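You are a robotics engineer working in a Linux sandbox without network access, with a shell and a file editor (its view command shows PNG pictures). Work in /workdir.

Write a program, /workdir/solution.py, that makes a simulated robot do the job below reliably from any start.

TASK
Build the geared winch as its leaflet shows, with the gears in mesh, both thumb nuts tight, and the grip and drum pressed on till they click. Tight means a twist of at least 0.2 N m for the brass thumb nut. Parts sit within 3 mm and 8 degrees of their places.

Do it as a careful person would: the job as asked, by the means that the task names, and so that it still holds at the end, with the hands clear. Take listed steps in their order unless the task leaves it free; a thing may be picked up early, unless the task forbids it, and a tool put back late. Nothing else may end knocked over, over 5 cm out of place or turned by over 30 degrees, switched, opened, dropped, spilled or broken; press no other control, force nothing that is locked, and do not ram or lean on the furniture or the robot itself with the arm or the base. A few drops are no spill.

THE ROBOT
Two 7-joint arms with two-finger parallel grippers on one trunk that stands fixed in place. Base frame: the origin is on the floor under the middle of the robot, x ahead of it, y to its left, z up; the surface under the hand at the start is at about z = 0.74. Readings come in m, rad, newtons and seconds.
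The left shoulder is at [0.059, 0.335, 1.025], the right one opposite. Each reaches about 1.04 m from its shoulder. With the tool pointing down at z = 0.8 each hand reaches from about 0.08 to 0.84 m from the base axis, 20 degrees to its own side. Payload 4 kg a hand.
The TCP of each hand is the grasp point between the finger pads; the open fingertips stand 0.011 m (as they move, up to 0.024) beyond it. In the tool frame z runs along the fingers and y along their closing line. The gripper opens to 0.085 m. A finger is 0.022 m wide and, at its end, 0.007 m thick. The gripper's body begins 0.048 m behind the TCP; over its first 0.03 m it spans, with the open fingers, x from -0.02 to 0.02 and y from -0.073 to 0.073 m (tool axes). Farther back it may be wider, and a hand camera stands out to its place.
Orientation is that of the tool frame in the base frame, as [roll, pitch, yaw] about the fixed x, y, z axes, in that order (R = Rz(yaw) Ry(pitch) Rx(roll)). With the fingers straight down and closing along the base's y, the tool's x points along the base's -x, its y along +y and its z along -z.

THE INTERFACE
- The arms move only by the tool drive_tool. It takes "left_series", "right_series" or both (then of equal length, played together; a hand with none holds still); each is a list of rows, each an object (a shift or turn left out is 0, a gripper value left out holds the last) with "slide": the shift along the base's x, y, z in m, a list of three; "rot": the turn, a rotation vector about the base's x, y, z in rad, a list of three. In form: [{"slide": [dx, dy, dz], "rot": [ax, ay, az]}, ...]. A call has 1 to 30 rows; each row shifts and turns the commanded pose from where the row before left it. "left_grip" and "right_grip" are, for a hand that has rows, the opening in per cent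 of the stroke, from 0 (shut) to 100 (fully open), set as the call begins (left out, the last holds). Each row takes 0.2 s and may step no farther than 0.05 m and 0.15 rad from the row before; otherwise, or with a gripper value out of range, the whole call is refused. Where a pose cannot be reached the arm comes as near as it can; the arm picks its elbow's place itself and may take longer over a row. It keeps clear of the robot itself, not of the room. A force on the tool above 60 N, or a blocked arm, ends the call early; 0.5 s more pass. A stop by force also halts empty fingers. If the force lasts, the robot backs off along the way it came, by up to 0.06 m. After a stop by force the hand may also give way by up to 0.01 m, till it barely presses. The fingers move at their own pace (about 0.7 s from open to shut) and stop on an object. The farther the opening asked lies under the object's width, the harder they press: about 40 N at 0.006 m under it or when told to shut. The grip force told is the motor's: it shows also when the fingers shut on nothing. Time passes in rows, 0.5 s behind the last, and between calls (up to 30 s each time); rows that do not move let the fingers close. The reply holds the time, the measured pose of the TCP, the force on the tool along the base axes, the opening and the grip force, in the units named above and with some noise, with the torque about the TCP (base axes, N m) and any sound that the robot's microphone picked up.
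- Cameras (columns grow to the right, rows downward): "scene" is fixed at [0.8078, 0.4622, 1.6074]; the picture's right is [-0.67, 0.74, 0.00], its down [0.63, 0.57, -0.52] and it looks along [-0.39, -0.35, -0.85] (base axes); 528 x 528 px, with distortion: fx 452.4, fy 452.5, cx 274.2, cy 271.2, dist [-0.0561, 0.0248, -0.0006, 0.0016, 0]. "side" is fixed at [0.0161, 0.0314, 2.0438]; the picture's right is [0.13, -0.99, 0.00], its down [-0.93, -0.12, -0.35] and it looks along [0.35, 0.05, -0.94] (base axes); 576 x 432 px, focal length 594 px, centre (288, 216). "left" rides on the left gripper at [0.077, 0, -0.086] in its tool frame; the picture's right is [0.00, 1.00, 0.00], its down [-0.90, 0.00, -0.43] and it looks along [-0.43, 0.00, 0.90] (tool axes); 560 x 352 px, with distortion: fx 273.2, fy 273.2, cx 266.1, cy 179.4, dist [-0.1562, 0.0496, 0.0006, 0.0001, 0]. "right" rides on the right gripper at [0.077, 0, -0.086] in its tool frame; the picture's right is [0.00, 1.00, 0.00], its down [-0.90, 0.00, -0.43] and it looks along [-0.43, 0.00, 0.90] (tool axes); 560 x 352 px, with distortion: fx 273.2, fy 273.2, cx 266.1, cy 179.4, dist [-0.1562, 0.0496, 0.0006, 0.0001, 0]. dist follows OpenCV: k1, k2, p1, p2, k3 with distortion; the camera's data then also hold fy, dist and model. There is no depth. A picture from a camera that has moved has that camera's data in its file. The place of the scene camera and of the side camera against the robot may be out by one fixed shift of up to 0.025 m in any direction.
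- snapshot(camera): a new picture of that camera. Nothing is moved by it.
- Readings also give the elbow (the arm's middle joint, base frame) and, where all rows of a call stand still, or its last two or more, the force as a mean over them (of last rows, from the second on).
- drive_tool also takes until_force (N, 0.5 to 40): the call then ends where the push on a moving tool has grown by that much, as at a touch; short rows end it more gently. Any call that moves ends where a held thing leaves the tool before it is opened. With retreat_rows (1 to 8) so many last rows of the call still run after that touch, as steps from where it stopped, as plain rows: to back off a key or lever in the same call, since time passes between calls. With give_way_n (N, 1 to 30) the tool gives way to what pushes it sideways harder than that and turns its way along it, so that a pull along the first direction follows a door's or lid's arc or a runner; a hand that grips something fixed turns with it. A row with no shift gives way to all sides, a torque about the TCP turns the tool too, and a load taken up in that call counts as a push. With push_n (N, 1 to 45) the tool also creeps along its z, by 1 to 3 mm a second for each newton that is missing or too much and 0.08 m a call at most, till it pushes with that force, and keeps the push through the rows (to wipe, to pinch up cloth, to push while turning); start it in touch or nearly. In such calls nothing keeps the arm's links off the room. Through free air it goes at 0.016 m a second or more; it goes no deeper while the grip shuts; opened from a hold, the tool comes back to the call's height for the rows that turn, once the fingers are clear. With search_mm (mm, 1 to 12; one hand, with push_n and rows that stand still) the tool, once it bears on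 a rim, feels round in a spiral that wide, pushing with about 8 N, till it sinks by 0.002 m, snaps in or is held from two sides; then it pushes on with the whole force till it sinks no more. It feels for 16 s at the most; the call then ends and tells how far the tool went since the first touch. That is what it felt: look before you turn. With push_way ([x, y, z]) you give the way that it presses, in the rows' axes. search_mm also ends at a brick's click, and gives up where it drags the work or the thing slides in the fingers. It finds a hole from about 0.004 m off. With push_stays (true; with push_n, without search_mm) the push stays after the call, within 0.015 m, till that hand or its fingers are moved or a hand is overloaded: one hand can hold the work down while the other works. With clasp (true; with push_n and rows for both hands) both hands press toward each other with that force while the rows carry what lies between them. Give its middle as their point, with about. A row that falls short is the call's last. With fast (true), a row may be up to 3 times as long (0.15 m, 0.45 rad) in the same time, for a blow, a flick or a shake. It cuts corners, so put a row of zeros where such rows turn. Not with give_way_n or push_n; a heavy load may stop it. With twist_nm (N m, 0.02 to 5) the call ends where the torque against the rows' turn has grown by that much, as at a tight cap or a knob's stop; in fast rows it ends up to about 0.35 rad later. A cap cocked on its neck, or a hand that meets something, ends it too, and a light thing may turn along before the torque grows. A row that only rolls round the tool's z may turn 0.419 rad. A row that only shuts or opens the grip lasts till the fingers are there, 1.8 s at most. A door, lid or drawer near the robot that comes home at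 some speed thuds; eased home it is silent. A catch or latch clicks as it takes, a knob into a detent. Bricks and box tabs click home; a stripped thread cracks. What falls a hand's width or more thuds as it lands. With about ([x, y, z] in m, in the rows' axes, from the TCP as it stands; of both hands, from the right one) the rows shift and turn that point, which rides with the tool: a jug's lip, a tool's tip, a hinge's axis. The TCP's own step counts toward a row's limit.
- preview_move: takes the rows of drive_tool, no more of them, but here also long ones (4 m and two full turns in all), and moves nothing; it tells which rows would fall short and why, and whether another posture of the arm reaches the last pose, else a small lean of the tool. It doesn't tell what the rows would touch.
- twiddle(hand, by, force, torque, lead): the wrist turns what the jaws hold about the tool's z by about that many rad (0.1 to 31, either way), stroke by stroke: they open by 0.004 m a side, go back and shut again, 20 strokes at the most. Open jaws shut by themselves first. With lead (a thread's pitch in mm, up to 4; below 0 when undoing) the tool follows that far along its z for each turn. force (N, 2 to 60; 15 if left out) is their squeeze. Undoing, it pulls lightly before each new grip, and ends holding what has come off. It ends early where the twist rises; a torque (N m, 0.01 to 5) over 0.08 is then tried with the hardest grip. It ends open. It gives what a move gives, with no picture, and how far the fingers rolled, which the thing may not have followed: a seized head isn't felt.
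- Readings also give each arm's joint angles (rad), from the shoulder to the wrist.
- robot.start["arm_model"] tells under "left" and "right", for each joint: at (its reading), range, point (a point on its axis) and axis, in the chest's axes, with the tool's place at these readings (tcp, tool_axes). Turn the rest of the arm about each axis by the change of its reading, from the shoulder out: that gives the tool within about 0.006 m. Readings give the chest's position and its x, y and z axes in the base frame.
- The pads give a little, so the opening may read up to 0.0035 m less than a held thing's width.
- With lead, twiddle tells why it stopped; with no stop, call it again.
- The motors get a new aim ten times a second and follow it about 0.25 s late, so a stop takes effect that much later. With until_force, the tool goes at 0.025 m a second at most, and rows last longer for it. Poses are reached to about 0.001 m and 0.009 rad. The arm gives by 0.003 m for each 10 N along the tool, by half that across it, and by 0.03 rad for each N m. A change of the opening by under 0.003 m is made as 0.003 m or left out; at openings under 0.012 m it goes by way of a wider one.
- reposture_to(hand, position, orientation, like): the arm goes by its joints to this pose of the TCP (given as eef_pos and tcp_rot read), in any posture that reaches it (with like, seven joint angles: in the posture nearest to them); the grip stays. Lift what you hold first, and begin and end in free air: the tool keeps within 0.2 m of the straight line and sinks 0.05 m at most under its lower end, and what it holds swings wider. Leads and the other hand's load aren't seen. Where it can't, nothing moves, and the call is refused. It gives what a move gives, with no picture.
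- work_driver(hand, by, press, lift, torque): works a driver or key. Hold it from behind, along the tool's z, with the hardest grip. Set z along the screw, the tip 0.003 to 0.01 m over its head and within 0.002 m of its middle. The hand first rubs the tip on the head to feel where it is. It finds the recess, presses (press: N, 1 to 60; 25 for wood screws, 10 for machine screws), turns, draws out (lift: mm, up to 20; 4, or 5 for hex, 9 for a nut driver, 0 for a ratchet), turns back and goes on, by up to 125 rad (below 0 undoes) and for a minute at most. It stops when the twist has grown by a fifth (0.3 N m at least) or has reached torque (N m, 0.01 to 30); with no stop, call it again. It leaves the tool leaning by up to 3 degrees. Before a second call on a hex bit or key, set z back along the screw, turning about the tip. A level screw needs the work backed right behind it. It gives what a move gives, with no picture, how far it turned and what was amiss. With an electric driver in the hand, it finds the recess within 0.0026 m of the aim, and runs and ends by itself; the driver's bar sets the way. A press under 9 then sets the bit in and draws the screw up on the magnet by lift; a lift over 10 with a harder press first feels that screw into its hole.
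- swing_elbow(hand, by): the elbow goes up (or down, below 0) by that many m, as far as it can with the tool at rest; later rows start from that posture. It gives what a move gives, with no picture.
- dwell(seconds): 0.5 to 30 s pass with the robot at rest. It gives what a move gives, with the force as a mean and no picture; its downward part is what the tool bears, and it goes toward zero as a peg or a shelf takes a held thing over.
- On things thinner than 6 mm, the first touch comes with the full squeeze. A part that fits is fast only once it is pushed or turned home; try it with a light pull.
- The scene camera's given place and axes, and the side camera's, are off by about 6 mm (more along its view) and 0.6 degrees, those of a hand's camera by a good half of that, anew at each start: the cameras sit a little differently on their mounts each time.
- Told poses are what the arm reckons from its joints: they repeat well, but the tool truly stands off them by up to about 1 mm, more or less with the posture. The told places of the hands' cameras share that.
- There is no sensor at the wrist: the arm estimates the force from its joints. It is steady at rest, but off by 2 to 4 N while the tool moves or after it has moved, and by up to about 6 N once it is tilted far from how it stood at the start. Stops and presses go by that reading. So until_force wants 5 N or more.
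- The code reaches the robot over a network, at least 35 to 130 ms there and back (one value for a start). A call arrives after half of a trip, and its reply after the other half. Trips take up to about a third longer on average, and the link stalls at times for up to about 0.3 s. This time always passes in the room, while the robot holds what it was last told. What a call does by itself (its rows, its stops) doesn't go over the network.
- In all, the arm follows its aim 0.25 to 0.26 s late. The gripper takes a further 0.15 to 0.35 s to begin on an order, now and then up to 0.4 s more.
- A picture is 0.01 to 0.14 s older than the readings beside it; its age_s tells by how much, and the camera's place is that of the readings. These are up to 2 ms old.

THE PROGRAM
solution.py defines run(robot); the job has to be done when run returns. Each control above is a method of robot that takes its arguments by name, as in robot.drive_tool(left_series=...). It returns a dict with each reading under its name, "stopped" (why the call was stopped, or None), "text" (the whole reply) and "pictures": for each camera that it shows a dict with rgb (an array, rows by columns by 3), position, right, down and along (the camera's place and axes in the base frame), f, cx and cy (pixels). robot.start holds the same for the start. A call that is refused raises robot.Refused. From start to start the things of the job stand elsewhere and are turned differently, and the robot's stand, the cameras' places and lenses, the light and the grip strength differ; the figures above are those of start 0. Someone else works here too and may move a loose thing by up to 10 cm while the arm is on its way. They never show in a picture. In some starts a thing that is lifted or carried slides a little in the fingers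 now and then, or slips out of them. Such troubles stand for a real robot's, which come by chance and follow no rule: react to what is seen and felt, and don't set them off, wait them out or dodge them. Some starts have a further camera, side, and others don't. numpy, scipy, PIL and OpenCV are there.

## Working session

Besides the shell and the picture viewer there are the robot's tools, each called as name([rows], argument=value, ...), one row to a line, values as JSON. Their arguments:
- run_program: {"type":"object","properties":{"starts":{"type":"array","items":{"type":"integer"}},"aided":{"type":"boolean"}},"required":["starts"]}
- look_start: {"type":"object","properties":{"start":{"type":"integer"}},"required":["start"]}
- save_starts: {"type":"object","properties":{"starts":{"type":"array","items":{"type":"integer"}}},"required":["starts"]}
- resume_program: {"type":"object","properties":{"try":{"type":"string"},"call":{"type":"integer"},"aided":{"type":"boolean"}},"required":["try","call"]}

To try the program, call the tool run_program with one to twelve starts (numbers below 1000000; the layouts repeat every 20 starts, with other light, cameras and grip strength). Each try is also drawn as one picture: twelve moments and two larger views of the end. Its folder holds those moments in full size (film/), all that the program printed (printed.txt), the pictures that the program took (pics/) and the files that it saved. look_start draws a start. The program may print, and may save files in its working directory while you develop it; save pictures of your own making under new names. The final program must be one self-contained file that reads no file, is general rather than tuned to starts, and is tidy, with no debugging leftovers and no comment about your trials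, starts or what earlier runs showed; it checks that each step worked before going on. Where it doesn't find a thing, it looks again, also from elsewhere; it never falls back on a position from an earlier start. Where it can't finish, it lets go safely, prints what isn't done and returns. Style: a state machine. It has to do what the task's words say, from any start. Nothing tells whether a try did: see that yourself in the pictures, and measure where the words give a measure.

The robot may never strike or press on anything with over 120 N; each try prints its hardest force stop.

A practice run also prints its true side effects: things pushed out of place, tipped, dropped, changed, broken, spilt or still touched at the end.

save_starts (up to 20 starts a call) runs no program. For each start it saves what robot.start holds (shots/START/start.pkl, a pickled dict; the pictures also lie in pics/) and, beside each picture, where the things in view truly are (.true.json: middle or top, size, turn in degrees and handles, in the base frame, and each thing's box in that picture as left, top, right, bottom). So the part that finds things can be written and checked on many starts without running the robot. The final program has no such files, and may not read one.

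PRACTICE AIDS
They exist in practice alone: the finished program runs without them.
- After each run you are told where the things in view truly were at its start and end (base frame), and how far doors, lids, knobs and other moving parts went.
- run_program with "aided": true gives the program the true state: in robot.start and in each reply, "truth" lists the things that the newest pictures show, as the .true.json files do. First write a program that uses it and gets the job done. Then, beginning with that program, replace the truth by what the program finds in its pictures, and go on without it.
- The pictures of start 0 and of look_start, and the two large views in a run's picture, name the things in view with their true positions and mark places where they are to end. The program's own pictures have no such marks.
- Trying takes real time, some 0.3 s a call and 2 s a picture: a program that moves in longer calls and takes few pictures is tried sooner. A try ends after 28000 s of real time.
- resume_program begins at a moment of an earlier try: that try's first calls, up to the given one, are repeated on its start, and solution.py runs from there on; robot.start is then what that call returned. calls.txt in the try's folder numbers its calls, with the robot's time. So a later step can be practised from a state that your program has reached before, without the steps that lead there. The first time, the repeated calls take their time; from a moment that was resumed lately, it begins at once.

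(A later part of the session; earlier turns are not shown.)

```bash
cd /workdir; cat src/00_head.py src/10_kin.py src/20_view.py src/30_solid.py
```

```text
"""Builds the geared winch of the leaflet with two arms and their hand cameras.

Lengths are in metres and poses in the base frame; the drawings of the kit and of the hand are in millimetres.
"""
import re
from collections import Counter
from dataclasses import dataclass
from enum import Enum, auto
from functools import cached_property, lru_cache
from itertools import combinations, pairwise, product

import cv2
import numpy as np
from scipy import ndimage
from scipy.optimize import least_squares, linear_sum_assignment
from scipy.spatial.transform import Rotation

MM = 1e-3
DEG = np.pi / 180
UP = np.array([0.0, 0.0, 1.0])
HANDS = ("left", "right")


# ---------------------------------------------------------------- geometry

def unit(vector):
    return np.asarray(vector, float) / np.linalg.norm(vector)


def turn(vector):
    return cv2.Rodrigues(np.asarray(vector, float))[0]


def turn_vector(matrix):
    return Rotation.from_matrix(matrix).as_rotvec()


def wrap(angle, period=2 * np.pi):
    return (angle + period / 2) % period - period / 2


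def ramp(value, start, end):
    return np.clip((value - start) / (end - start), 0, 1)


def pointing_down(yaw):
    """Tool axes with the fingers down; at yaw 0 the camera is on the robot's side."""
    return turn(UP * yaw) @ np.diag([-1.0, 1.0, -1.0])


class Pose:
    def __init__(self, pos=(0, 0, 0), rot=np.eye(3)):
        self.pos, self.rot = np.array(pos, float), rot

    def __matmul__(self, other):
        return Pose(self.apply(other.pos), self.rot @ other.rot)

    def apply(self, points):
        return np.asarray(points) @ self.rot.T + self.pos

    def inverse(self):
        return Pose(-self.pos @ self.rot, self.rot.T)

    def shifted(self, shift):
        return Pose(self.pos + shift, self.rot)

    def spun(self, angle):
        """Turned about its own z axis."""
        return Pose(self.pos, self.rot @ turn(UP * angle))

    @property
    def axis(self):
        return self.rot[:, 2]

    @property
    def tilt(self):
        return np.arccos(np.clip(self.axis[2], -1, 1))

    @property
    def heading(self):
        return np.arctan2(self.rot[1, 0] - self.rot[0, 1], self.rot[0, 0] + self.rot[1, 1])


def at_mm(x, y, z):
    return Pose(np.array([x, y, z]) * MM)


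def level_grid(pose, half_x, half_y, step):
    """A grid of points on the pose's xy plane."""
    xs, ys = np.arange(-half_x, half_x + step / 2, step), np.arange(-half_y, half_y + step / 2, step)
    return pose.apply(np.stack([*np.meshgrid(xs, ys, indexing="ij"), np.zeros((len(xs), len(ys)))], -1))


class Block:
    """An obstacle: a box about its pose's origin, grown sideways by a radius (so also a cylinder)."""

    def __init__(self, pose, half, radius=0.0):
        self.pose, self.half, self.radius = pose, np.array(half, float), radius
        reach = abs(pose.rot) @ (self.half + [radius, radius, 0])
        self.low, self.high = pose.pos - reach, pose.pos + reach

    def placed(self, pose):
        return Block(pose @ self.pose, self.half, self.radius)

    def distance(self, points):
        x, y, z = (abs((points - self.pose.pos) @ self.pose.rot) - self.half).T
        side = np.hypot(np.maximum(x, 0), np.maximum(y, 0)) + np.minimum(np.maximum(x, y), 0) - self.radius
        return np.hypot(np.maximum(side, 0), np.maximum(z, 0)) + np.minimum(np.maximum(side, z), 0)


def box_mm(x, y, z, radius=0.0):
    """A block from its (low, high) along each axis."""
    spans = np.array([x, y, z]) * MM
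    return Block(Pose(spans.mean(1)), np.diff(spans).ravel() / 2, radius * MM)


def clearance(blocks, points, enough):
    """The least distance between points and blocks, up to `enough`."""
    least, points = enough, points[np.argsort(points[:, 2])]
    for block in blocks:
        below = points[:np.searchsorted(points[:, 2], block.high[2] + least)]
        if len(below) and (below.min(0) < block.high + least).all() and (below.max(0) > block.low - least).all():
            least = min(least, block.distance(below).min())
            if least < 0:
                break
    return least


class Kinematics:
    """Joint angles that put the tool at a pose with the elbow straight up."""

    def __init__(self, model, chest):
        self.at = np.array(model["at"])
        self.limits = np.array(model["range"])
        self.points = np.array(model["point"]) + chest
        self.axes = np.array([unit(a) for a in model["axis"]])
        self.tcp = np.array(model["tcp"]) + chest
        self.tool_axes = np.array(model["tool_axes"]).T
        tool, points, axes = self.forward(np.zeros(7))
        self.upright = tool.rot
        self.signs = np.sign(axes.sum(axis=1))
        self.shoulder = np.array([*points[0, :2], points[1, 2]])
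        self.upper, self.fore, self.hand = np.diff([points[1, 2], points[3, 2], points[5, 2], tool.pos[2]])

    def forward(self, joints):
        """The tool's pose, and a point on each joint's axis and its direction."""
        rot, shift, points, axes = np.eye(3), np.zeros(3), [], []
        for point, axis, angle in zip(self.points, self.axes, joints - self.at):
            points.append(rot @ point + shift)
            axes.append(rot @ axis)
            rot = rot @ turn(axis * angle)
            shift = points[-1] - rot @ point
        return Pose(rot @ self.tcp + shift, rot @ self.tool_axes), np.array(points), np.array(axes)

    def solve(self, pose, margin=0.12):
        wrist = pose.pos - self.hand * pose.axis - self.shoulder
        span = np.linalg.norm(wrist)
        bend = (span**2 - self.upper**2 - self.fore**2) / (2 * self.upper * self.fore)
        if abs(bend) > 0.955:
            return None
        elbow = np.arccos(bend)
        heading = np.arctan2(wrist[1], wrist[0])
        lift = np.arccos(wrist[2] / span) - np.arctan2(self.fore * np.sin(elbow), self.upper + self.fore * bend)
        rest = (turn(UP * heading) @ turn([0, lift + elbow, 0])).T @ pose.rot @ self.upright.T
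        roll = np.arctan(rest[1, 2] / rest[0, 2]) if abs(rest[0, 2]) > 1e-6 else 0.0
        rest = turn(-UP * roll) @ rest
        pitch, spin = np.arctan2(rest[0, 2], rest[2, 2]), np.arctan2(rest[1, 0], rest[1, 1])
        joints = np.array([heading, lift, 0.0, elbow, roll, pitch, spin]) * self.signs
        inside = (joints > self.limits[:, 0] + margin) & (joints < self.limits[:, 1] - margin)
        return joints if inside.all() and abs(pitch) > 0.3 else None


# ---------------------------------------------------------------- pictures

def chroma(rgb):
    """Logarithms of red over green, of blue over green and of the brightness."""
    logs = np.log(rgb + 3)
    return np.stack([logs[..., 0] - logs[..., 1], logs[..., 2] - logs[..., 1], logs.mean(-1)], -1)


def clearness(step, brightness):
    """How surely (0 to 1) a step of colour over one pixel is an edge."""
    return step**2 / (step**2 + (0.09 * (brightness + 40)) ** 2)


class View:
    """A hand camera's picture; `mount` corrects the told camera pose (shift and turn in camera axes)."""

    FINGER_ROW = 225

    def __init__(self, picture, mount=np.zeros(6), position=None, frame=Pose()):
        self.rgb = np.asarray(picture["rgb"], np.float32)
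        self.size = np.array(self.rgb.shape[1::-1])
        self.focal = np.array([picture["f"], picture.get("fy", picture["f"])])
        self.centre = np.array([picture["cx"], picture["cy"]])
        self.dist = np.array(picture.get("dist", np.zeros(5)), float)
        axes = Rotation.from_matrix(np.array([picture[k] for k in ("right", "down", "along")]).T).as_matrix()
        self.told = frame.inverse() @ Pose(picture["position"] if position is None else position, axes)
        self.smooth = cv2.GaussianBlur(self.rgb, (0, 0), 0.6)
        self.chart = np.array([0.15, -0.28, 5.05])
        self.trust = np.ones(self.rgb.shape[:2], np.float32)
        self.correct(mount)

    def correct(self, mount):
        self.pos, self.axes = self.told.apply(mount[:3]), self.told.rot @ turn(mount[3:])

    def project(self, points):
        local = (points - self.pos) @ self.axes
        depth = np.maximum(local[..., 2], 1e-4)
        x, y = np.clip(local[..., 0] / depth, -3, 3), np.clip(local[..., 1] / depth, -3, 3)
        k1, k2, p1, p2, k3 = self.dist
        r2 = x * x + y * y
        gain = 1 + r2 * (k1 + r2 * (k2 + r2 * k3))
        bent = [x * gain + 2 * p1 * x * y + p2 * (r2 + 2 * x * x), y * gain + p1 * (r2 + 2 * y * y) + 2 * p2 * x * y]
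        return np.stack(bent, -1) * self.focal + self.centre

    def inside(self, pixels, border=2):
        return ((pixels > border) & (pixels < self.size - 1 - border)).all(-1)

    def shows(self, pixels, border=2):
        """Which pixels lie in the picture and clear of the open fingers."""
        between = abs(pixels[..., 0] - self.centre[0]) < 85 - border
        return self.inside(pixels, border) & (between | (pixels[..., 1] < self.FINGER_ROW - border))

    def sample(self, image, pixels):
        grid = pixels.reshape(-1, pixels.shape[-2], 2).astype(np.float32)
        values = cv2.remap(image, grid, None, cv2.INTER_LINEAR, borderMode=cv2.BORDER_REPLICATE)
        return values.reshape(pixels.shape[:-1] + image.shape[2:])

    def balance(self, board_points):
        """Take the wooden board as the colour chart, where enough of it shows."""
        pixels = self.project(board_points)
        pixels = pixels[self.shows(pixels)]
        if len(pixels) >= 100:
            seen = chroma(self.sample(self.smooth, pixels))
            self.chart = np.array([*np.median(seen[:, :2], 0), np.percentile(seen[:, 2], 70)])

    def discount(self, points):
        """Keep the edges that pass through these points from being taken for a part's."""
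        pixels = self.project(points)
        for column, row in np.round(pixels[self.inside(pixels)]).astype(int):
            self.trust[row - 1:row + 2, column - 1:column + 2] = 0.2

    @cached_property
    def tints(self):
        """For each colour of the kit, how like it each pixel is (0 to 1)."""
        colours = chroma(cv2.GaussianBlur(self.rgb, (0, 0), 0.9)) - self.chart
        red, blue, light = np.moveaxis(colours.astype(np.float32), -1, 0)
        not_green, warm = ramp(red + blue, -0.02, 0.07), ramp(red, -0.3, -0.15)
        grey = ramp(blue, 0.07, 0.17) * ramp(blue, 0.45, 0.35) * ramp(red, 0.05, -0.03) * not_green
        dark = ramp(light, -0.85, -1.1) * ramp(blue, -0.08, 0.02) * ramp(red, 0.12, 0.04) * not_green
        brown = ramp(blue, 0.0, -0.2) * ramp(light, -0.3, -0.6)
        return {
            "red": ramp(red, 0.1, 0.25) * ramp(blue, -0.08, 0.02),
            "green": ramp(red + blue, -0.2, -0.4) * ramp(red, -0.25, -0.38),
            "blue": ramp(blue, 0.37, 0.48),
            "yellow": ramp(blue, -0.17, -0.33) * warm,
            "brass": np.maximum(np.maximum(ramp(blue, -0.08, -0.25), brown) * warm, ramp(light, 0.15, 0.28)),
            "white": grey * ramp(light, -0.6, -0.25),
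            "black": np.maximum(grey * ramp(light, -0.35, -0.6), dark),
            "steel": np.maximum(grey, ramp(light, -0.15, -0.45)),
        }

    @cached_property
    def edges(self):
        """Each pixel's edge as cosine and sine of twice its direction, weighted by how clear it is."""
        dx, dy = (cv2.Sobel(self.smooth, -1, *way, scale=1 / 8) for way in ((1, 0), (0, 1)))
        doubled = np.stack([(dx * dx - dy * dy).sum(-1), (2 * dx * dy).sum(-1)], -1)
        size = np.linalg.norm(doubled, axis=-1) + 1e-6
        weight = clearness(np.sqrt(size), self.smooth.mean(-1)) * self.trust / size
        return cv2.GaussianBlur(doubled * weight[..., None], (0, 0), 0.7)


# ---------------------------------------------------------------- shapes, and fitting them to pictures

def circle(radius, z, count, centre=(0.0, 0.0)):
    """Points and tangents of a level circle."""
    angle = (np.arange(count) + 0.5) * 2 * np.pi / count
    cos, sin, one = np.cos(angle), np.sin(angle), np.ones(count)
    return np.c_[centre[0] + radius * cos, centre[1] + radius * sin, z * one], np.c_[-sin, cos, 0 * one]


def line(start, end, count):
    start, end = np.array(start, float), np.array(end, float)
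    return start + np.outer((np.arange(count) + 0.5) / count, end - start), np.tile(unit(end - start), (count, 1))


def joined(pieces):
    return tuple(np.concatenate(column) for column in zip(*pieces))


def tooth_outline(radius, z, teeth):
    """Points and tangents on the flanks and tips of a gear; a pinion has a tooth on its x axis, a wheel a gap."""
    tooth = np.array([[-3.0, -1.62, 1, 0.05], [-1.1, -1.1, 1, 0.45], [0, 0, 0, 1], [-1.1, 1.1, -1, 0.45],
                      [-3.0, 1.62, -1, 0.05]])
    points = np.c_[radius + tooth[:, 0] * MM, tooth[:, 1] * MM, np.full(5, z)]
    tangents = np.array([unit([a, b, 0]) for a, b in tooth[:, 2:]])
    spins = [turn(UP * 2 * np.pi * (k + 0.5 * (teeth > 12)) / teeth) for k in range(teeth)]
    return joined((points @ spin.T, tangents @ spin.T) for spin in spins)


class Solid:
    """A round part: discs (bottom, top, radius, teeth) in mm, stacked on the z axis from its foot."""

    def __init__(self, discs, bore=0.0, blind=False):
        self.discs = [(low * MM, high * MM, radius * MM, teeth) for low, high, radius, teeth in discs]
        self.height = self.discs[-1][1]
        self.radius = max(disc[2] for disc in self.discs)
        self.teeth = min((disc[3] for disc in self.discs if disc[3]), default=0)
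        rims = [circle(radius, z, int(14 + 2 * radius / MM))
                for low, high, radius, teeth in self.discs if not teeth for z in (low, high)]
        rims += [circle(bore * MM, z, 24) for z in ([0.0] if blind else [0.0, self.height]) if bore]
        self.rims = [joined(rims + [tooth_outline(disc[2], disc[face], disc[3]) for disc in self.discs if disc[3]])
                     for face in (0, 1)]
        self.lumps = [np.concatenate([circle(radius - MM * bool(teeth), z, 24)[0] for z in (low, high)])
                      for low, high, radius, teeth in self.discs]
        self.hull = np.concatenate(self.lumps)
        self.blocks = [box_mm((0, 0), (0, 0), (low, high), radius) for low, high, radius, _ in discs]

    def attitudes(self, step):
        """Ways to stand, lean and lie, about `step` apart."""
        for tilt in np.arange(0, np.pi + 1e-6, step):
            count = max(1, round(2 * np.pi * np.sin(tilt) / step))
            for bearing in np.arange(count) * 2 * np.pi / count:
                yield turn(tilt * np.array([np.cos(bearing), np.sin(bearing), 0]))

    def hides(self, points, eye):
        """Which of the points the part itself covers, seen from the eye."""
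        way = eye - points
        way[:, 2] += 1e-9
        hidden = np.zeros(len(points), bool)
        nearest = -(points[:, :2] * way[:, :2]).sum(1) / ((way[:, :2] ** 2).sum(1) + 1e-12)
        for low, high, radius, teeth in self.discs:
            ends = np.sort([(z - points[:, 2]) / way[:, 2] for z in (low + 0.05 * MM, high - 0.05 * MM)], axis=0)
            at = np.clip(nearest, np.maximum(ends[0], 0), ends[1])
            gap = np.linalg.norm(points[:, :2] + at[:, None] * way[:, :2], axis=1)
            hidden |= (ends[1] > 0) & (gap < radius - (0.5 if teeth else 0.02) * MM)
        return hidden

    def contour(self, eye):
        """Points and tangents of the edges that an eye in the part's axes sees."""
        pieces = [self.rims[int(eye[2] > 0)]]
        bearing, distance = np.arctan2(eye[1], eye[0]), np.hypot(eye[0], eye[1])
        for low, high, radius, teeth in self.discs:
            if not teeth and distance > 1.5 * radius:
                count = int((high - low) * distance / np.linalg.norm(eye) / (1.3 * MM))
                for angle in bearing + np.array([-1, 1]) * np.arccos(radius / distance) if count else ():
                    side = radius * np.array([np.cos(angle), np.sin(angle), 0])
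                    pieces.append(line(side + UP * low, side + UP * high, count))
        points, tangents = joined(pieces)
        seen = ~self.hides(points, eye)
        return points[seen], tangents[seen]


class Slab:
    """A flat bar with round holes (y, radius) along its middle, in mm; its top lies at z = `top`."""

    teeth = 1

    def __init__(self, width, length, thickness, top, holes=()):
        self.half, self.height, self.radius = np.array([width, length]) * MM / 2, top * MM, width * MM / 2
        self.holes = np.array([[0, y, top] for y, _ in holes]) * MM
        corners = np.array([[1, 1, 2], [-1, 1, 2], [-1, -1, 2], [1, -1, 2]]) * [width, length, top] * MM / 2
        sides = [line(a, b, int(np.linalg.norm(a - b) / (5 * MM))) for a, b in zip(corners, np.roll(corners, 1, 0))]
        self.edges = joined([circle(radius * MM, top * MM, 32, (0, y * MM)) for y, radius in holes] + sides)
        self.hull = np.concatenate([self.edges[0], self.edges[0] - UP * thickness * MM])
        self.lumps = [np.concatenate([corners, corners - UP * thickness * MM])]
        self.blocks = [box_mm((-width / 2, width / 2), (-length / 2, length / 2), (top - thickness, top))]

    def contour(self, eye):
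        return self.edges


class Hole:
    teeth = 1

    def __init__(self, radius):
        self.edges = circle(radius * MM, 0.0, 32)

    def contour(self, eye):
        return self.edges


def edges_in(view, shape, pose):
    """The shape's visible edge points in the room, their pixels and their normals in the picture."""
    points, tangents = shape.contour(pose.inverse().apply(view.pos))
    points = pose.apply(points)
    pixels = view.project(points)
    along = view.project(points + tangents @ pose.rot.T * 0.2 * MM) - pixels
    normals = along[:, ::-1] * [1, -1] / (np.linalg.norm(along, axis=1, keepdims=True) + 1e-9)
    seen = view.inside(pixels)
    return points[seen], pixels[seen], normals[seen]


def pixel_slopes(view, points):
    """How each point's pixel moves per metre along the base axes."""
    steps = np.eye(3) * 0.1 * MM
    return np.stack([view.project(points + s) - view.project(points - s) for s in steps], -1) / (0.2 * MM)


def nearest_edges(view, pixels, normals, reach):
    """Offset along each normal to the likeliest edge within reach (pixels), and how clear it is (0 to 1)."""
    offsets = np.arange(-reach - 1, reach + 1.01, 0.5)
    across = pixels[:, None] + normals[:, None] * offsets[:, None]
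    colours = view.sample(view.smooth, across)
    slope = np.linalg.norm(colours[:, 2:] - colours[:, :-2], axis=-1)
    before, here, after = slope[:, :-2], slope[:, 1:-1], slope[:, 2:]
    brightness = colours[:, 2:-2].mean(-1)
    clear = clearness(here, brightness) * view.sample(view.trust, across[:, 2:-2]) * ((here >= before) & (here >= after))
    best = (np.sqrt(here / (brightness + 40)) * clear * np.exp(-0.5 * (offsets[2:-2] / (0.6 * reach)) ** 2)).argmax(1)
    pick = (np.arange(len(best)), best)
    bend = np.minimum(before[pick] - 2 * here[pick] + after[pick], -1e-6)
    return offsets[2:-2][best] + np.clip(0.25 * (before[pick] - after[pick]) / bend, -0.3, 0.3), clear[pick]


def fit(shape, views, pose, slack, reaches=(3, 2, 2, 1.5, 1.5, 1.5)):
    """Move a pose until the shape's edges lie on the pictures' edges; returns it with the share that do.

    slack: how far it may stray, as shifts along and turns about the base axes.
    """
    moved, match = np.zeros(6), 0.0
    for reach in reaches:
        rows, offsets, clear = [], [], []
        for view in views:
            points, pixels, normals = edges_in(view, shape, pose)
            if len(points):
                pull = np.einsum("ni,nij->nj", normals, pixel_slopes(view, points))
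                rows.append(np.c_[pull, np.cross(points - pose.pos, pull)])
                for column, values in zip((offsets, clear), nearest_edges(view, pixels, normals, reach)):
                    column.append(values)
        if not rows:
            return pose, 0.0
        rows, offsets, clear = map(np.concatenate, (rows, offsets, clear))
        stiffness = np.diag(1 / np.asarray(slack, float) ** 2)
        if not shape.teeth:
            stiffness[3:, 3:] += 1e4 * np.outer(pose.axis, pose.axis)
        step = np.zeros(6)
        for _ in range(4):
            miss = offsets - rows @ step
            weight = clear / (1 + (miss / (0.3 * reach)) ** 2) ** 2
            step = np.linalg.solve(rows.T @ (rows * weight[:, None]) + stiffness,
                                   rows.T @ (weight * offsets) - stiffness @ moved)
        moved += step
        pose = Pose(pose.pos + step[:3], turn(step[3:]) @ pose.rot)
        match = np.mean(clear * np.exp(-0.5 * ((offsets - rows @ step) / 0.6) ** 2))
    return pose, match
```

```bash
cd /workdir; cat src/40_kit.py src/42_plate.py src/44_find.py src/46_check.py
```

```text
# ---------------------------------------------------------------- the kit
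# Its axes: the origin is the middle of the plate's top, and y runs to the DRIVE end.

TABLE_Z = 0.74
BOARD_Z = TABLE_Z + 9 * MM
PLATE_Z = BOARD_Z + 14 * MM
AXLE_Y = (54.9, 18.3, -18.3, -54.9)
STUD_Y = (100.0, -100.0)
PLATE = Slab(80, 232, 14, 0, [(y, 4.1) for y in AXLE_Y])
PLATE_HOLE = Hole(4.1)
DRIVE_LABEL = np.array([-33.5, 55.0, 0]) * MM
BOARD = Slab(310, 760, 9, 0)
BOARD_ON_PLATE = at_mm(-45, 0, -14)
RACK_SLOTS = [at_mm(-135, y, -14) for y in (164, 198, 232, 266)]
RACK_DEPTH = 13 * MM
BRIDGE_REST = at_mm(-130, 0, -5)
RACK = box_mm((-149, -121), (149, 281), (-60, -1))
SURFACES = [
    box_mm((-235, 700), (-900, 900), (-120, -23)),  # table
    box_mm((-200, 110), (-380, 380), (-60, -14)),  # board
    box_mm((-48, 48), (-124, 124), (-60, 0)),  # plate in its cleats
]
FIXTURES = [
    RACK,
    *(box_mm((-154, -106), (y - 6, y + 6), (-60, -1)) for y in (-75, 75)),  # the bridge's rests
    *(box_mm((0, 0), (y, y), (0, 48), 4) for y in STUD_Y),
    box_mm((-900, 900), (-900, -620), (-60, 900)),  # wall
]
LITTER = box_mm((-235, 700), (-900, 900), (-120, 37))  # as high as a loose part can stand
LEAFLET = Block(Pose(rot=turn([0, 30 * DEG, 0])) @ at_mm(85, 0, 150), np.array([85, 212, 165]) * MM)
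LEAFLET_UNKNOWN = box_mm((125, 400), (-600, 600), (-60, 250))


@dataclass(frozen=True)
class Waist:
    """Where a part may be held: its width and heights in mm, and the ways round it (degrees) that jaws may close."""
    width: float
    low: float
    high: float
    ways: range = range(0, 360, 15)


@dataclass(frozen=True, eq=False)
class Kind:
    name: str
    colour: str
    shape: object
    waist: Waist
    reversible: bool = False


def plain_ring(name, colour, height, radius, bore):
    return Kind(name, colour, Solid([(0, height, radius, 0)], bore), Waist(2 * radius, 0, height), True)


def double_gear(colour):
    return Kind(colour + " double gear", colour, Solid([(0, 8, 25.7, 24), (8, 17, 13.9, 12)], 4.3),
                Waist(26.9, 8, 17, range(15, 360, 30)))


AXLE = plain_ring("axle", "steel", 38, 4, 0)
SHORT_SPACER = plain_ring("short spacer", "white", 9, 7.75, 4.3)
TALL_SPACER = plain_ring("tall spacer", "white", 18, 7.75, 4.3)
PILLAR = plain_ring("pillar", "black", 29, 8.75, 4.3)
GREEN_GEAR, BLUE_GEAR = double_gear("green"), double_gear("blue")
PINION = Kind("red pinion", "red", Solid([(0, 8, 13.9, 12), (8, 40, 7, 0), (40, 50, 5, 0)], 4.3, True),
              Waist(14, 8, 39))
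OUTPUT_GEAR = Kind("yellow output gear", "yellow", Solid([(0, 8, 25.7, 24), (8, 22, 7, 0), (22, 32, 5, 0)], 4.3, True),
                   Waist(14, 8, 21))
BRIDGE = Kind("bridge", "white", Slab(28, 226, 7, 7, [(100, 4.55), (54.9, 7.6), (-54.9, 7.6), (-100, 4.55)]),
              Waist(28, 0, 7, range(90, 360, 180)))
NUT = Kind("thumb nut", "brass", Solid([(0, 4, 8, 0), (4, 13, 12.75, 0)], 4.0), Waist(25.5, 4, 13))
GRIP = Kind("red grip", "red", Solid([(0, 14.8, 14.8, 0), (14.8, 16, 13.6, 0)], 5.2, True), Waist(29.6, 1, 15))
DRUM = Kind("drum", "yellow", Solid([(0, 3, 16.8, 0), (3, 19, 11.5, 0), (19, 22, 16.8, 0)], 5.2, True),
            Waist(33.6, 0, 22))
LOOK_ALIKES = [(SHORT_SPACER, TALL_SPACER), (PINION, GRIP), (OUTPUT_GEAR, DRUM, NUT)]


@dataclass(frozen=True, eq=False)
class Step:
    """A part's place on the plate (mm): the heights of its foot where it meets its peg, rests and is home."""
    kind: Kind
    y: float
    entry: float
    rest: float
    home: float
    meshes: bool = False
    fastening: str = ""


STEPS = [
    *(Step(AXLE, y, 0, -11, -11) for y in AXLE_Y),
    Step(SHORT_SPACER, AXLE_Y[2], 27, 0, 0),
    Step(TALL_SPACER, AXLE_Y[3], 27, 0, 0),
    Step(PINION, AXLE_Y[0], 27, 0, 0),
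    Step(GREEN_GEAR, AXLE_Y[1], 27, 0, 0, meshes=True),
    Step(BLUE_GEAR, AXLE_Y[2], 27, 9, 9, meshes=True),
    Step(OUTPUT_GEAR, AXLE_Y[3], 27, 18, 18, meshes=True),
    *(Step(PILLAR, y, 48, 0, 0) for y in STUD_Y),
    Step(BRIDGE, 0, 50, 29, 29),
    *(Step(NUT, y, 48, 43, 36, fastening="screw") for y in STUD_Y),
    Step(GRIP, AXLE_Y[0], 50, 43, 42, fastening="press"),
    Step(DRUM, AXLE_Y[3], 50, 43, 42, fastening="press"),
]


@dataclass(eq=False)
class Part:
    kind: Kind
    pose: Pose

    @property
    def middle(self):
        return self.pose.apply(UP * self.kind.shape.height / 2)

    def distance(self, point):
        return np.linalg.norm((self.middle - point)[:2])


# ---------------------------------------------------------------- finding the plate and the camera mounts

def hole_likeness(view, grid):
    """On a grid of 1 mm: how much darker an 8 mm spot is than all that lies round it."""
    pixels = view.project(grid)
    grey = view.sample(view.smooth.mean(2), pixels) + 10
    ring = np.zeros((17, 17), np.uint8)
    cv2.circle(ring, (8, 8), 8, 1)
    spot = cv2.GaussianBlur(grey, (0, 0), 1.8)
    return (1 - spot / cv2.erode(cv2.GaussianBlur(grey, (0, 0), 1.0), ring)) * view.inside(pixels, 8)


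def find_plate(view):
    """The base plate's pose from its row of four holes and its DRIVE label, or None."""
    grid = level_grid(Pose([0.55, 0, PLATE_Z]), 0.35, 0.45, MM)
    likeness = hole_likeness(view, grid)
    peaks = (likeness > 0.2) & (likeness == ndimage.maximum_filter(likeness, 9))
    spots = grid[peaks]
    span, best = (AXLE_Y[0] - AXLE_Y[-1]) * MM, (None, 0.25)
    for first, last in np.argwhere(abs(np.linalg.norm(spots[:, None] - spots, axis=-1) - span) < 5 * MM):
        row = np.linspace(spots[first], spots[last], 4)
        if np.linalg.norm(row[:, None] - spots, axis=-1).min(1).max() > 2.5 * MM:
            continue
        along = row[0] - row[-1]
        pose = Pose(row.mean(0), turn(UP * np.arctan2(-along[0], along[1])))
        labels = pose.apply([DRIVE_LABEL, -DRIVE_LABEL])
        colours = [view.sample(view.smooth, view.project(level_grid(Pose(p, pose.rot), 3 * MM, 12 * MM, MM)))
                   .mean((0, 1)) + 1 for p in labels]
        if colours[0][0] / colours[0][1] > 1.15 * colours[1][0] / colours[1][1]:
            pose, match = fit(PLATE, [view], pose, [5 * MM, 5 * MM, 10 * MM, 0.01, 0.01, 0.03], (4, 3, 3, 2, 1.5))
            best = max(best, (pose, match), key=lambda pair: pair[1])
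    return best[0]


def plate_hole_pixels(view, plate):
    """{hole's index: pixel of its centre} for the plate's holes that show clearly."""
    grid = level_grid(plate, 30 * MM, 85 * MM, MM)
    likeness = np.clip(hole_likeness(view, grid), 0, 0.4)
    votes = sum(likeness[15:46, 70 + round(y):101 + round(y)] for y in AXLE_Y)
    shift = (np.array([*np.unravel_index(votes.argmax(), votes.shape), 15]) - 15) * MM
    found = {}
    for index, hole in enumerate(plate.apply(PLATE.holes + shift)):
        pose, match = fit(PLATE_HOLE, [view], Pose(hole), [3 * MM, 3 * MM, 1e-6, 1e-6, 1e-6, 1e-6], (4, 3, 2, 2, 2))
        if match > 0.5 and view.inside(view.project(pose.pos), 12):
            found[index] = view.project(pose.pos)
    return found


def calibrate(views, plate):
    """The camera's mount and the plate's pose that explain all views, with the typical miss in pixels."""
    seen = [(view, plate_hole_pixels(view, plate)) for view in views]
    seen = [(view, holes) for view, holes in seen if len(holes) >= 3]
    if len(seen) < 5:
        return np.zeros(6), plate, np.inf

    def plate_at(x):
        return Pose([*(plate.pos[:2] + x[6:8] * MM), PLATE_Z + x[8] * MM], turn(UP * x[9] * MM) @ plate.rot)

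    def misses(x):
        holes = plate_at(x).apply(PLATE.holes)
        for view in views:
            view.correct(x[:6] * MM)
        pixel = [view.project(holes[list(found)]) - list(found.values()) for view, found in seen]
        return np.r_[np.concatenate(pixel).ravel(), x[:3] * 0.05, x[3:6] * 0.04, x[8] * 0.5]

    best = least_squares(misses, np.zeros(10))
    best = least_squares(misses, best.x, loss="soft_l1", f_scale=0.3)
    return best.x[:6] * MM, plate_at(best.x), np.sqrt(np.mean(misses(best.x)[:-7] ** 2))


# ---------------------------------------------------------------- finding the parts

LEANING = np.array([3 * MM, 3 * MM, 2 * MM, 0.2, 0.2, 0.2])
RESTING = np.array([3 * MM, 3 * MM, 1e-6, 1e-5, 1e-5, 0.2])


def allow_for_board(view, plate):
    board = plate @ BOARD_ON_PLATE
    grid = level_grid(board, 145 * MM, 370 * MM, 5 * MM).reshape(-1, 3)
    view.balance(grid[(abs(plate.inverse().apply(grid)[:, :2]) > [50 * MM, 130 * MM]).any(1)])
    corners = board.apply(BOARD.lumps[0][:4])
    view.discount(np.concatenate([line(a, b, 700)[0] for a, b in zip(corners, np.roll(corners, 1, 0))]))


def ground(plate, points, margin=0.0):
    """The height of table, board or plate under the points, with board and plate larger by a margin."""
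    on_board = (abs((plate @ BOARD_ON_PLATE).inverse().apply(points)[..., :2]) < BOARD.half + margin).all(-1)
    on_plate = (abs(plate.inverse().apply(points)[..., :2]) < PLATE.half + margin).all(-1)
    return np.where(on_plate, PLATE_Z, np.where(on_board, BOARD_Z, TABLE_Z))


def mosaic(views, colour, grid):
    """The mean likeness to a colour, at the grid's points, in the views that show them."""
    total, count = np.zeros(grid.shape[:2], np.float32), np.full(grid.shape[:2], 1e-3, np.float32)
    for view in views:
        pixels = view.project(grid)
        shown = view.shows(pixels)
        total += view.sample(view.tints[colour], pixels) * shown
        count += shown
    return total / count


def white_pattern(views, frame, half_sizes, stencil, headings):
    """(score, pose) where a stencil of +1 for white and -1 for not white, in cells of 2 mm, fits best."""
    grid = level_grid(frame, *half_sizes, 2 * MM)
    white, side = mosaic(views, "white", grid), int(np.hypot(*stencil.shape)) | 1
    weights = np.where(stencil > 0, 1 / (stencil > 0).sum(), -1 / (stencil < 0).sum()).astype(np.float32)
    found, centre = [], (np.array(stencil.shape[::-1]) - 1) / 2
    for heading in headings:
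        warp = cv2.getRotationMatrix2D(centre.tolist(), heading / DEG, 1.0)
        warp[:, 2] += side // 2 - centre
        score = cv2.filter2D(white, -1, cv2.warpAffine(weights, warp, (side, side)), borderType=cv2.BORDER_CONSTANT)
        at = np.unravel_index(score.argmax(), score.shape)
        found.append((score[at], Pose(grid[at], frame.rot).spun(heading)))
    return max(found, key=lambda pair: pair[0])


def find_leaflet(views, plate):
    """The pose of the leaflet's foot (x into the leaflet), or None."""
    stencil = np.pad(np.ones((6, 210)), ((6, 0), (6, 6)), constant_values=-1)
    score, pose = white_pattern(views, plate @ at_mm(230, 0, -23), (0.13, 0.5), stencil, np.arange(-30, 31) * DEG)
    return pose if score > 0.4 else None


def blobs(kind, views, plate):
    """Places where a patch of the part's colour and size stands out, clearest first."""
    grid = level_grid(plate @ at_mm(20, 0, -6), 0.26, 0.52, 2 * MM)
    likeness = mosaic(views, kind.colour, grid)
    size = 0.6 * kind.shape.radius / (2 * MM)
    score = cv2.GaussianBlur(likeness, (0, 0), size) - cv2.GaussianBlur(likeness, (0, 0), 2.2 * size)
    peaks = (score > 0.06) & (score == ndimage.maximum_filter(score, 9))
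    return grid[peaks][np.argsort(-score[peaks])]


def agreement(view, kind, pose, shifts):
    """How well the picture's colours and edges agree with the part, for each shift of its pose."""
    middle = Part(kind, pose).middle
    moves = view.project(middle + shifts) - view.project(middle)
    lumps = [np.clip(view.project(pose.apply(lump)), -50, view.size + 50) for lump in kind.shape.lumps]
    corner = np.floor(np.concatenate(lumps).min(0)).astype(int) - 6
    size = np.ceil(np.concatenate(lumps).max(0)).astype(int) + 7 - corner
    body = np.zeros(size[::-1], np.uint8)
    for lump in lumps:
        cv2.fillConvexPoly(body, cv2.convexHull(np.round((lump - corner) * 16).astype(np.int32)), 1, shift=4)
    ring = cv2.dilate(body, cv2.getStructuringElement(cv2.MORPH_ELLIPSE, (9, 9))) - body
    stencil = np.zeros((*body.shape, 3), np.float32)
    stencil[..., 0] = 0.5 * (body / body.sum() - ring / ring.sum())
    _, pixels, normals = edges_in(view, kind.shape, pose)
    doubled = np.c_[normals[:, 0] ** 2 - normals[:, 1] ** 2, 2 * normals[:, 0] * normals[:, 1]]
    columns, rows = np.clip(np.round(pixels - corner).astype(int), 0, size - 1).T
    np.add.at(stencil[..., 1:], (rows, columns), doubled / max(len(pixels), 1))
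    first = np.floor(moves.min(0)).astype(int)
    window = (size + np.ceil(moves.max(0)).astype(int) - first + 1).tolist()
    cut = np.c_[np.eye(2), -(corner + first)]
    evidence = np.dstack([cv2.warpAffine(image, cut, window) for image in (view.tints[kind.colour], view.edges)])
    return view.sample(cv2.matchTemplate(evidence, stencil, cv2.TM_CCORR), moves - first)


def best_shift(kind, views, pose, shifts):
    """(score, pose) after the shift at which the part agrees best with the views."""
    score = np.mean([agreement(view, kind, pose, shifts) for view in views], axis=0)
    return score.max(), pose.shifted(shifts[score.argmax()])


def guesses(kind, views, plate, near, reach, step):
    """(score, pose) for each attitude of a round part that rests within `reach` of a place, best first."""
    spread = level_grid(Pose(), reach, reach, 0.8 * MM).reshape(-1, 3)
    shifts = np.concatenate([spread + np.outer(ground(plate, near + spread, margin) - BOARD_Z, UP)
                             for margin in (-6 * MM, 3 * MM)])
    found = []
    for rot in kind.shape.attitudes(step):
        if not kind.reversible or rot[2, 2] > -1e-6:
            foot = near - rot[:, 2] * kind.shape.height / 2
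            pose = Pose([*foot[:2], BOARD_Z - (kind.shape.hull @ rot[2]).min()], rot)
            found.append(best_shift(kind, views, pose, shifts))
    return sorted(found, key=lambda pair: -pair[0])


def refine(kind, views, pose, slack):
    """(score, pose) after fitting the part's edges, for a gear over all ways that its teeth may stand."""
    shape = kind.shape
    for _ in range(2 if shape.teeth > 1 else 0):
        starts = [pose.spun(k * 2 * np.pi / 96) for k in range(96 // shape.teeth)]
        pose, _ = max((fit(shape, views, start, slack, (4, 3, 2)) for start in starts), key=lambda pair: pair[1])
    pose, match = fit(shape, views, pose, slack)
    return match + 0.5 * best_shift(kind, views, pose, np.zeros((1, 3)))[0], pose


def pinpoint(kind, views, plate, rough):
    """(score, exact pose) of such a part where a rough one lies; standing and lying are likelier than leaning."""
    if kind is BRIDGE:
        levels = [Pose([*rough.pose.pos[:2], z], turn(UP * rough.pose.heading))
                  for z in ((plate @ BRIDGE_REST).pos[2], ground(plate, rough.middle, 3 * MM))]
        ranked = [fit(kind.shape, views, pose, RESTING, (8, 6, 4, 3))[0] for pose in levels]
        trials = [(pose, slack, bonus) for pose in ranked for slack, bonus in ((RESTING, 0.2), (LEANING, 0.0))]
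    else:
        ranked = [pose for _, pose in guesses(kind, views, plate, rough.middle, 14 * MM, 15 * DEG)]
        trials = [(pose, LEANING, 0.0) for pose in ranked[:6]]
        for tilt in (0, np.pi / 2, np.pi):
            trials += [(pose, RESTING, 0.2) for pose in ranked if abs(pose.tilt - tilt) < 0.01][:1]
    fitted = [refine(kind, views, pose, slack) for pose, slack, _ in trials]
    lengths = np.array([sum(len(edges_in(view, kind.shape, pose)[0]) for view in views) + 1 for _, pose in fitted])
    odds = [bonus - 0.15 * (pose.tilt > 2) for pose, _, bonus in trials]
    return fitted[np.argmax(np.array([score - 0.4 for score, _ in fitted]) * np.sqrt(lengths / lengths.max()) + odds)]


def identify(rough, views, plate, wanted):
    """(score, exact pose) of a part; the score is 0 where another of the wanted kinds fits the pictures better."""
    kind = rough.kind
    if kind is AXLE and any(rough.distance((plate @ slot).pos) < 5 * MM for slot in RACK_SLOTS):
        return refine(kind, views, rough.pose, RESTING)
    score, pose = pinpoint(kind, views, plate, rough)
    rivals = [rival for group in LOOK_ALIKES if kind in group for rival in group if rival in wanted - {kind}]
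    return score * all(pinpoint(rival, views, plate, rough)[0] < score + 0.1 for rival in rivals), pose


def sightings(kind, views, plate, ruled_out):
    """(score, part) for all that may be a part of this kind in a survey."""
    if kind is BRIDGE:
        stencil = np.pad(np.ones((14, 113)), 4, constant_values=-1)
        score, top = white_pattern(views, plate @ at_mm(-90, 0, 0), (0.2, 0.34), stencil, np.arange(-90, 90, 2) * DEG)
        return [(score, Part(kind, top.shifted(-UP * 5 * MM)))]
    found = []
    for place in [place for place in blobs(kind, views, plate) if not ruled_out(kind, place)][:10]:
        showing = [view for view in views if view.shows(view.project(place), 15)]
        showing.sort(key=lambda view: np.linalg.norm(view.pos - place))
        if showing:
            score, pose = guesses(kind, showing[:3], plate, place, 10 * MM, 30 * DEG)[0]
            found.append((score, Part(kind, pose)))
    return found


def likeliest(kinds, seen):
    """One part for each of the kinds, each at a place of its own, chosen from (score, part) pairs."""
    places, best = [], {}
    for score, part in sorted(seen, key=lambda pair: -pair[0]):
        place = next((k for k, other in enumerate(places) if other.distance(part.middle) < 17 * MM), len(places))
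        places += [part] * (place == len(places))
        best.setdefault((part.kind, place), (score, part))
    scores = np.array([[best.get((kind, place), [0])[0] for place in range(len(places))] for kind in kinds], ndmin=2)
    pairs = zip(*linear_sum_assignment(np.where(scores > 0.25, scores, 0), maximize=True))
    return [best[kinds[row], place][1] for row, place in pairs if scores[row, place] > 0.25]


def find_on_peg(step, views, seat):
    """(score, pose) of a step's part at whatever height it sits above its seat."""
    heights = np.arange(step.home - step.rest - 1, step.entry - step.rest + 2) * MM
    spread = level_grid(Pose(), 0.8 * MM, 0.8 * MM, 0.8 * MM).reshape(-1, 3)
    _, pose = best_shift(step.kind, views, seat, np.concatenate([spread + UP * height for height in heights]))
    return refine(step.kind, views, pose, np.array([0.3 * MM, 0.3 * MM, MM, 0.005, 0.005, 0.2]))


def find_in_hand(load, view):
    """(match, pose in the tool's axes) of a held part."""
    pose, match = fit(load.kind.shape, [view], load.pose, [2 * MM, 0.3 * MM, 0.2 * MM, 0.002, 0.002, 0.002])
    return match, pose
```

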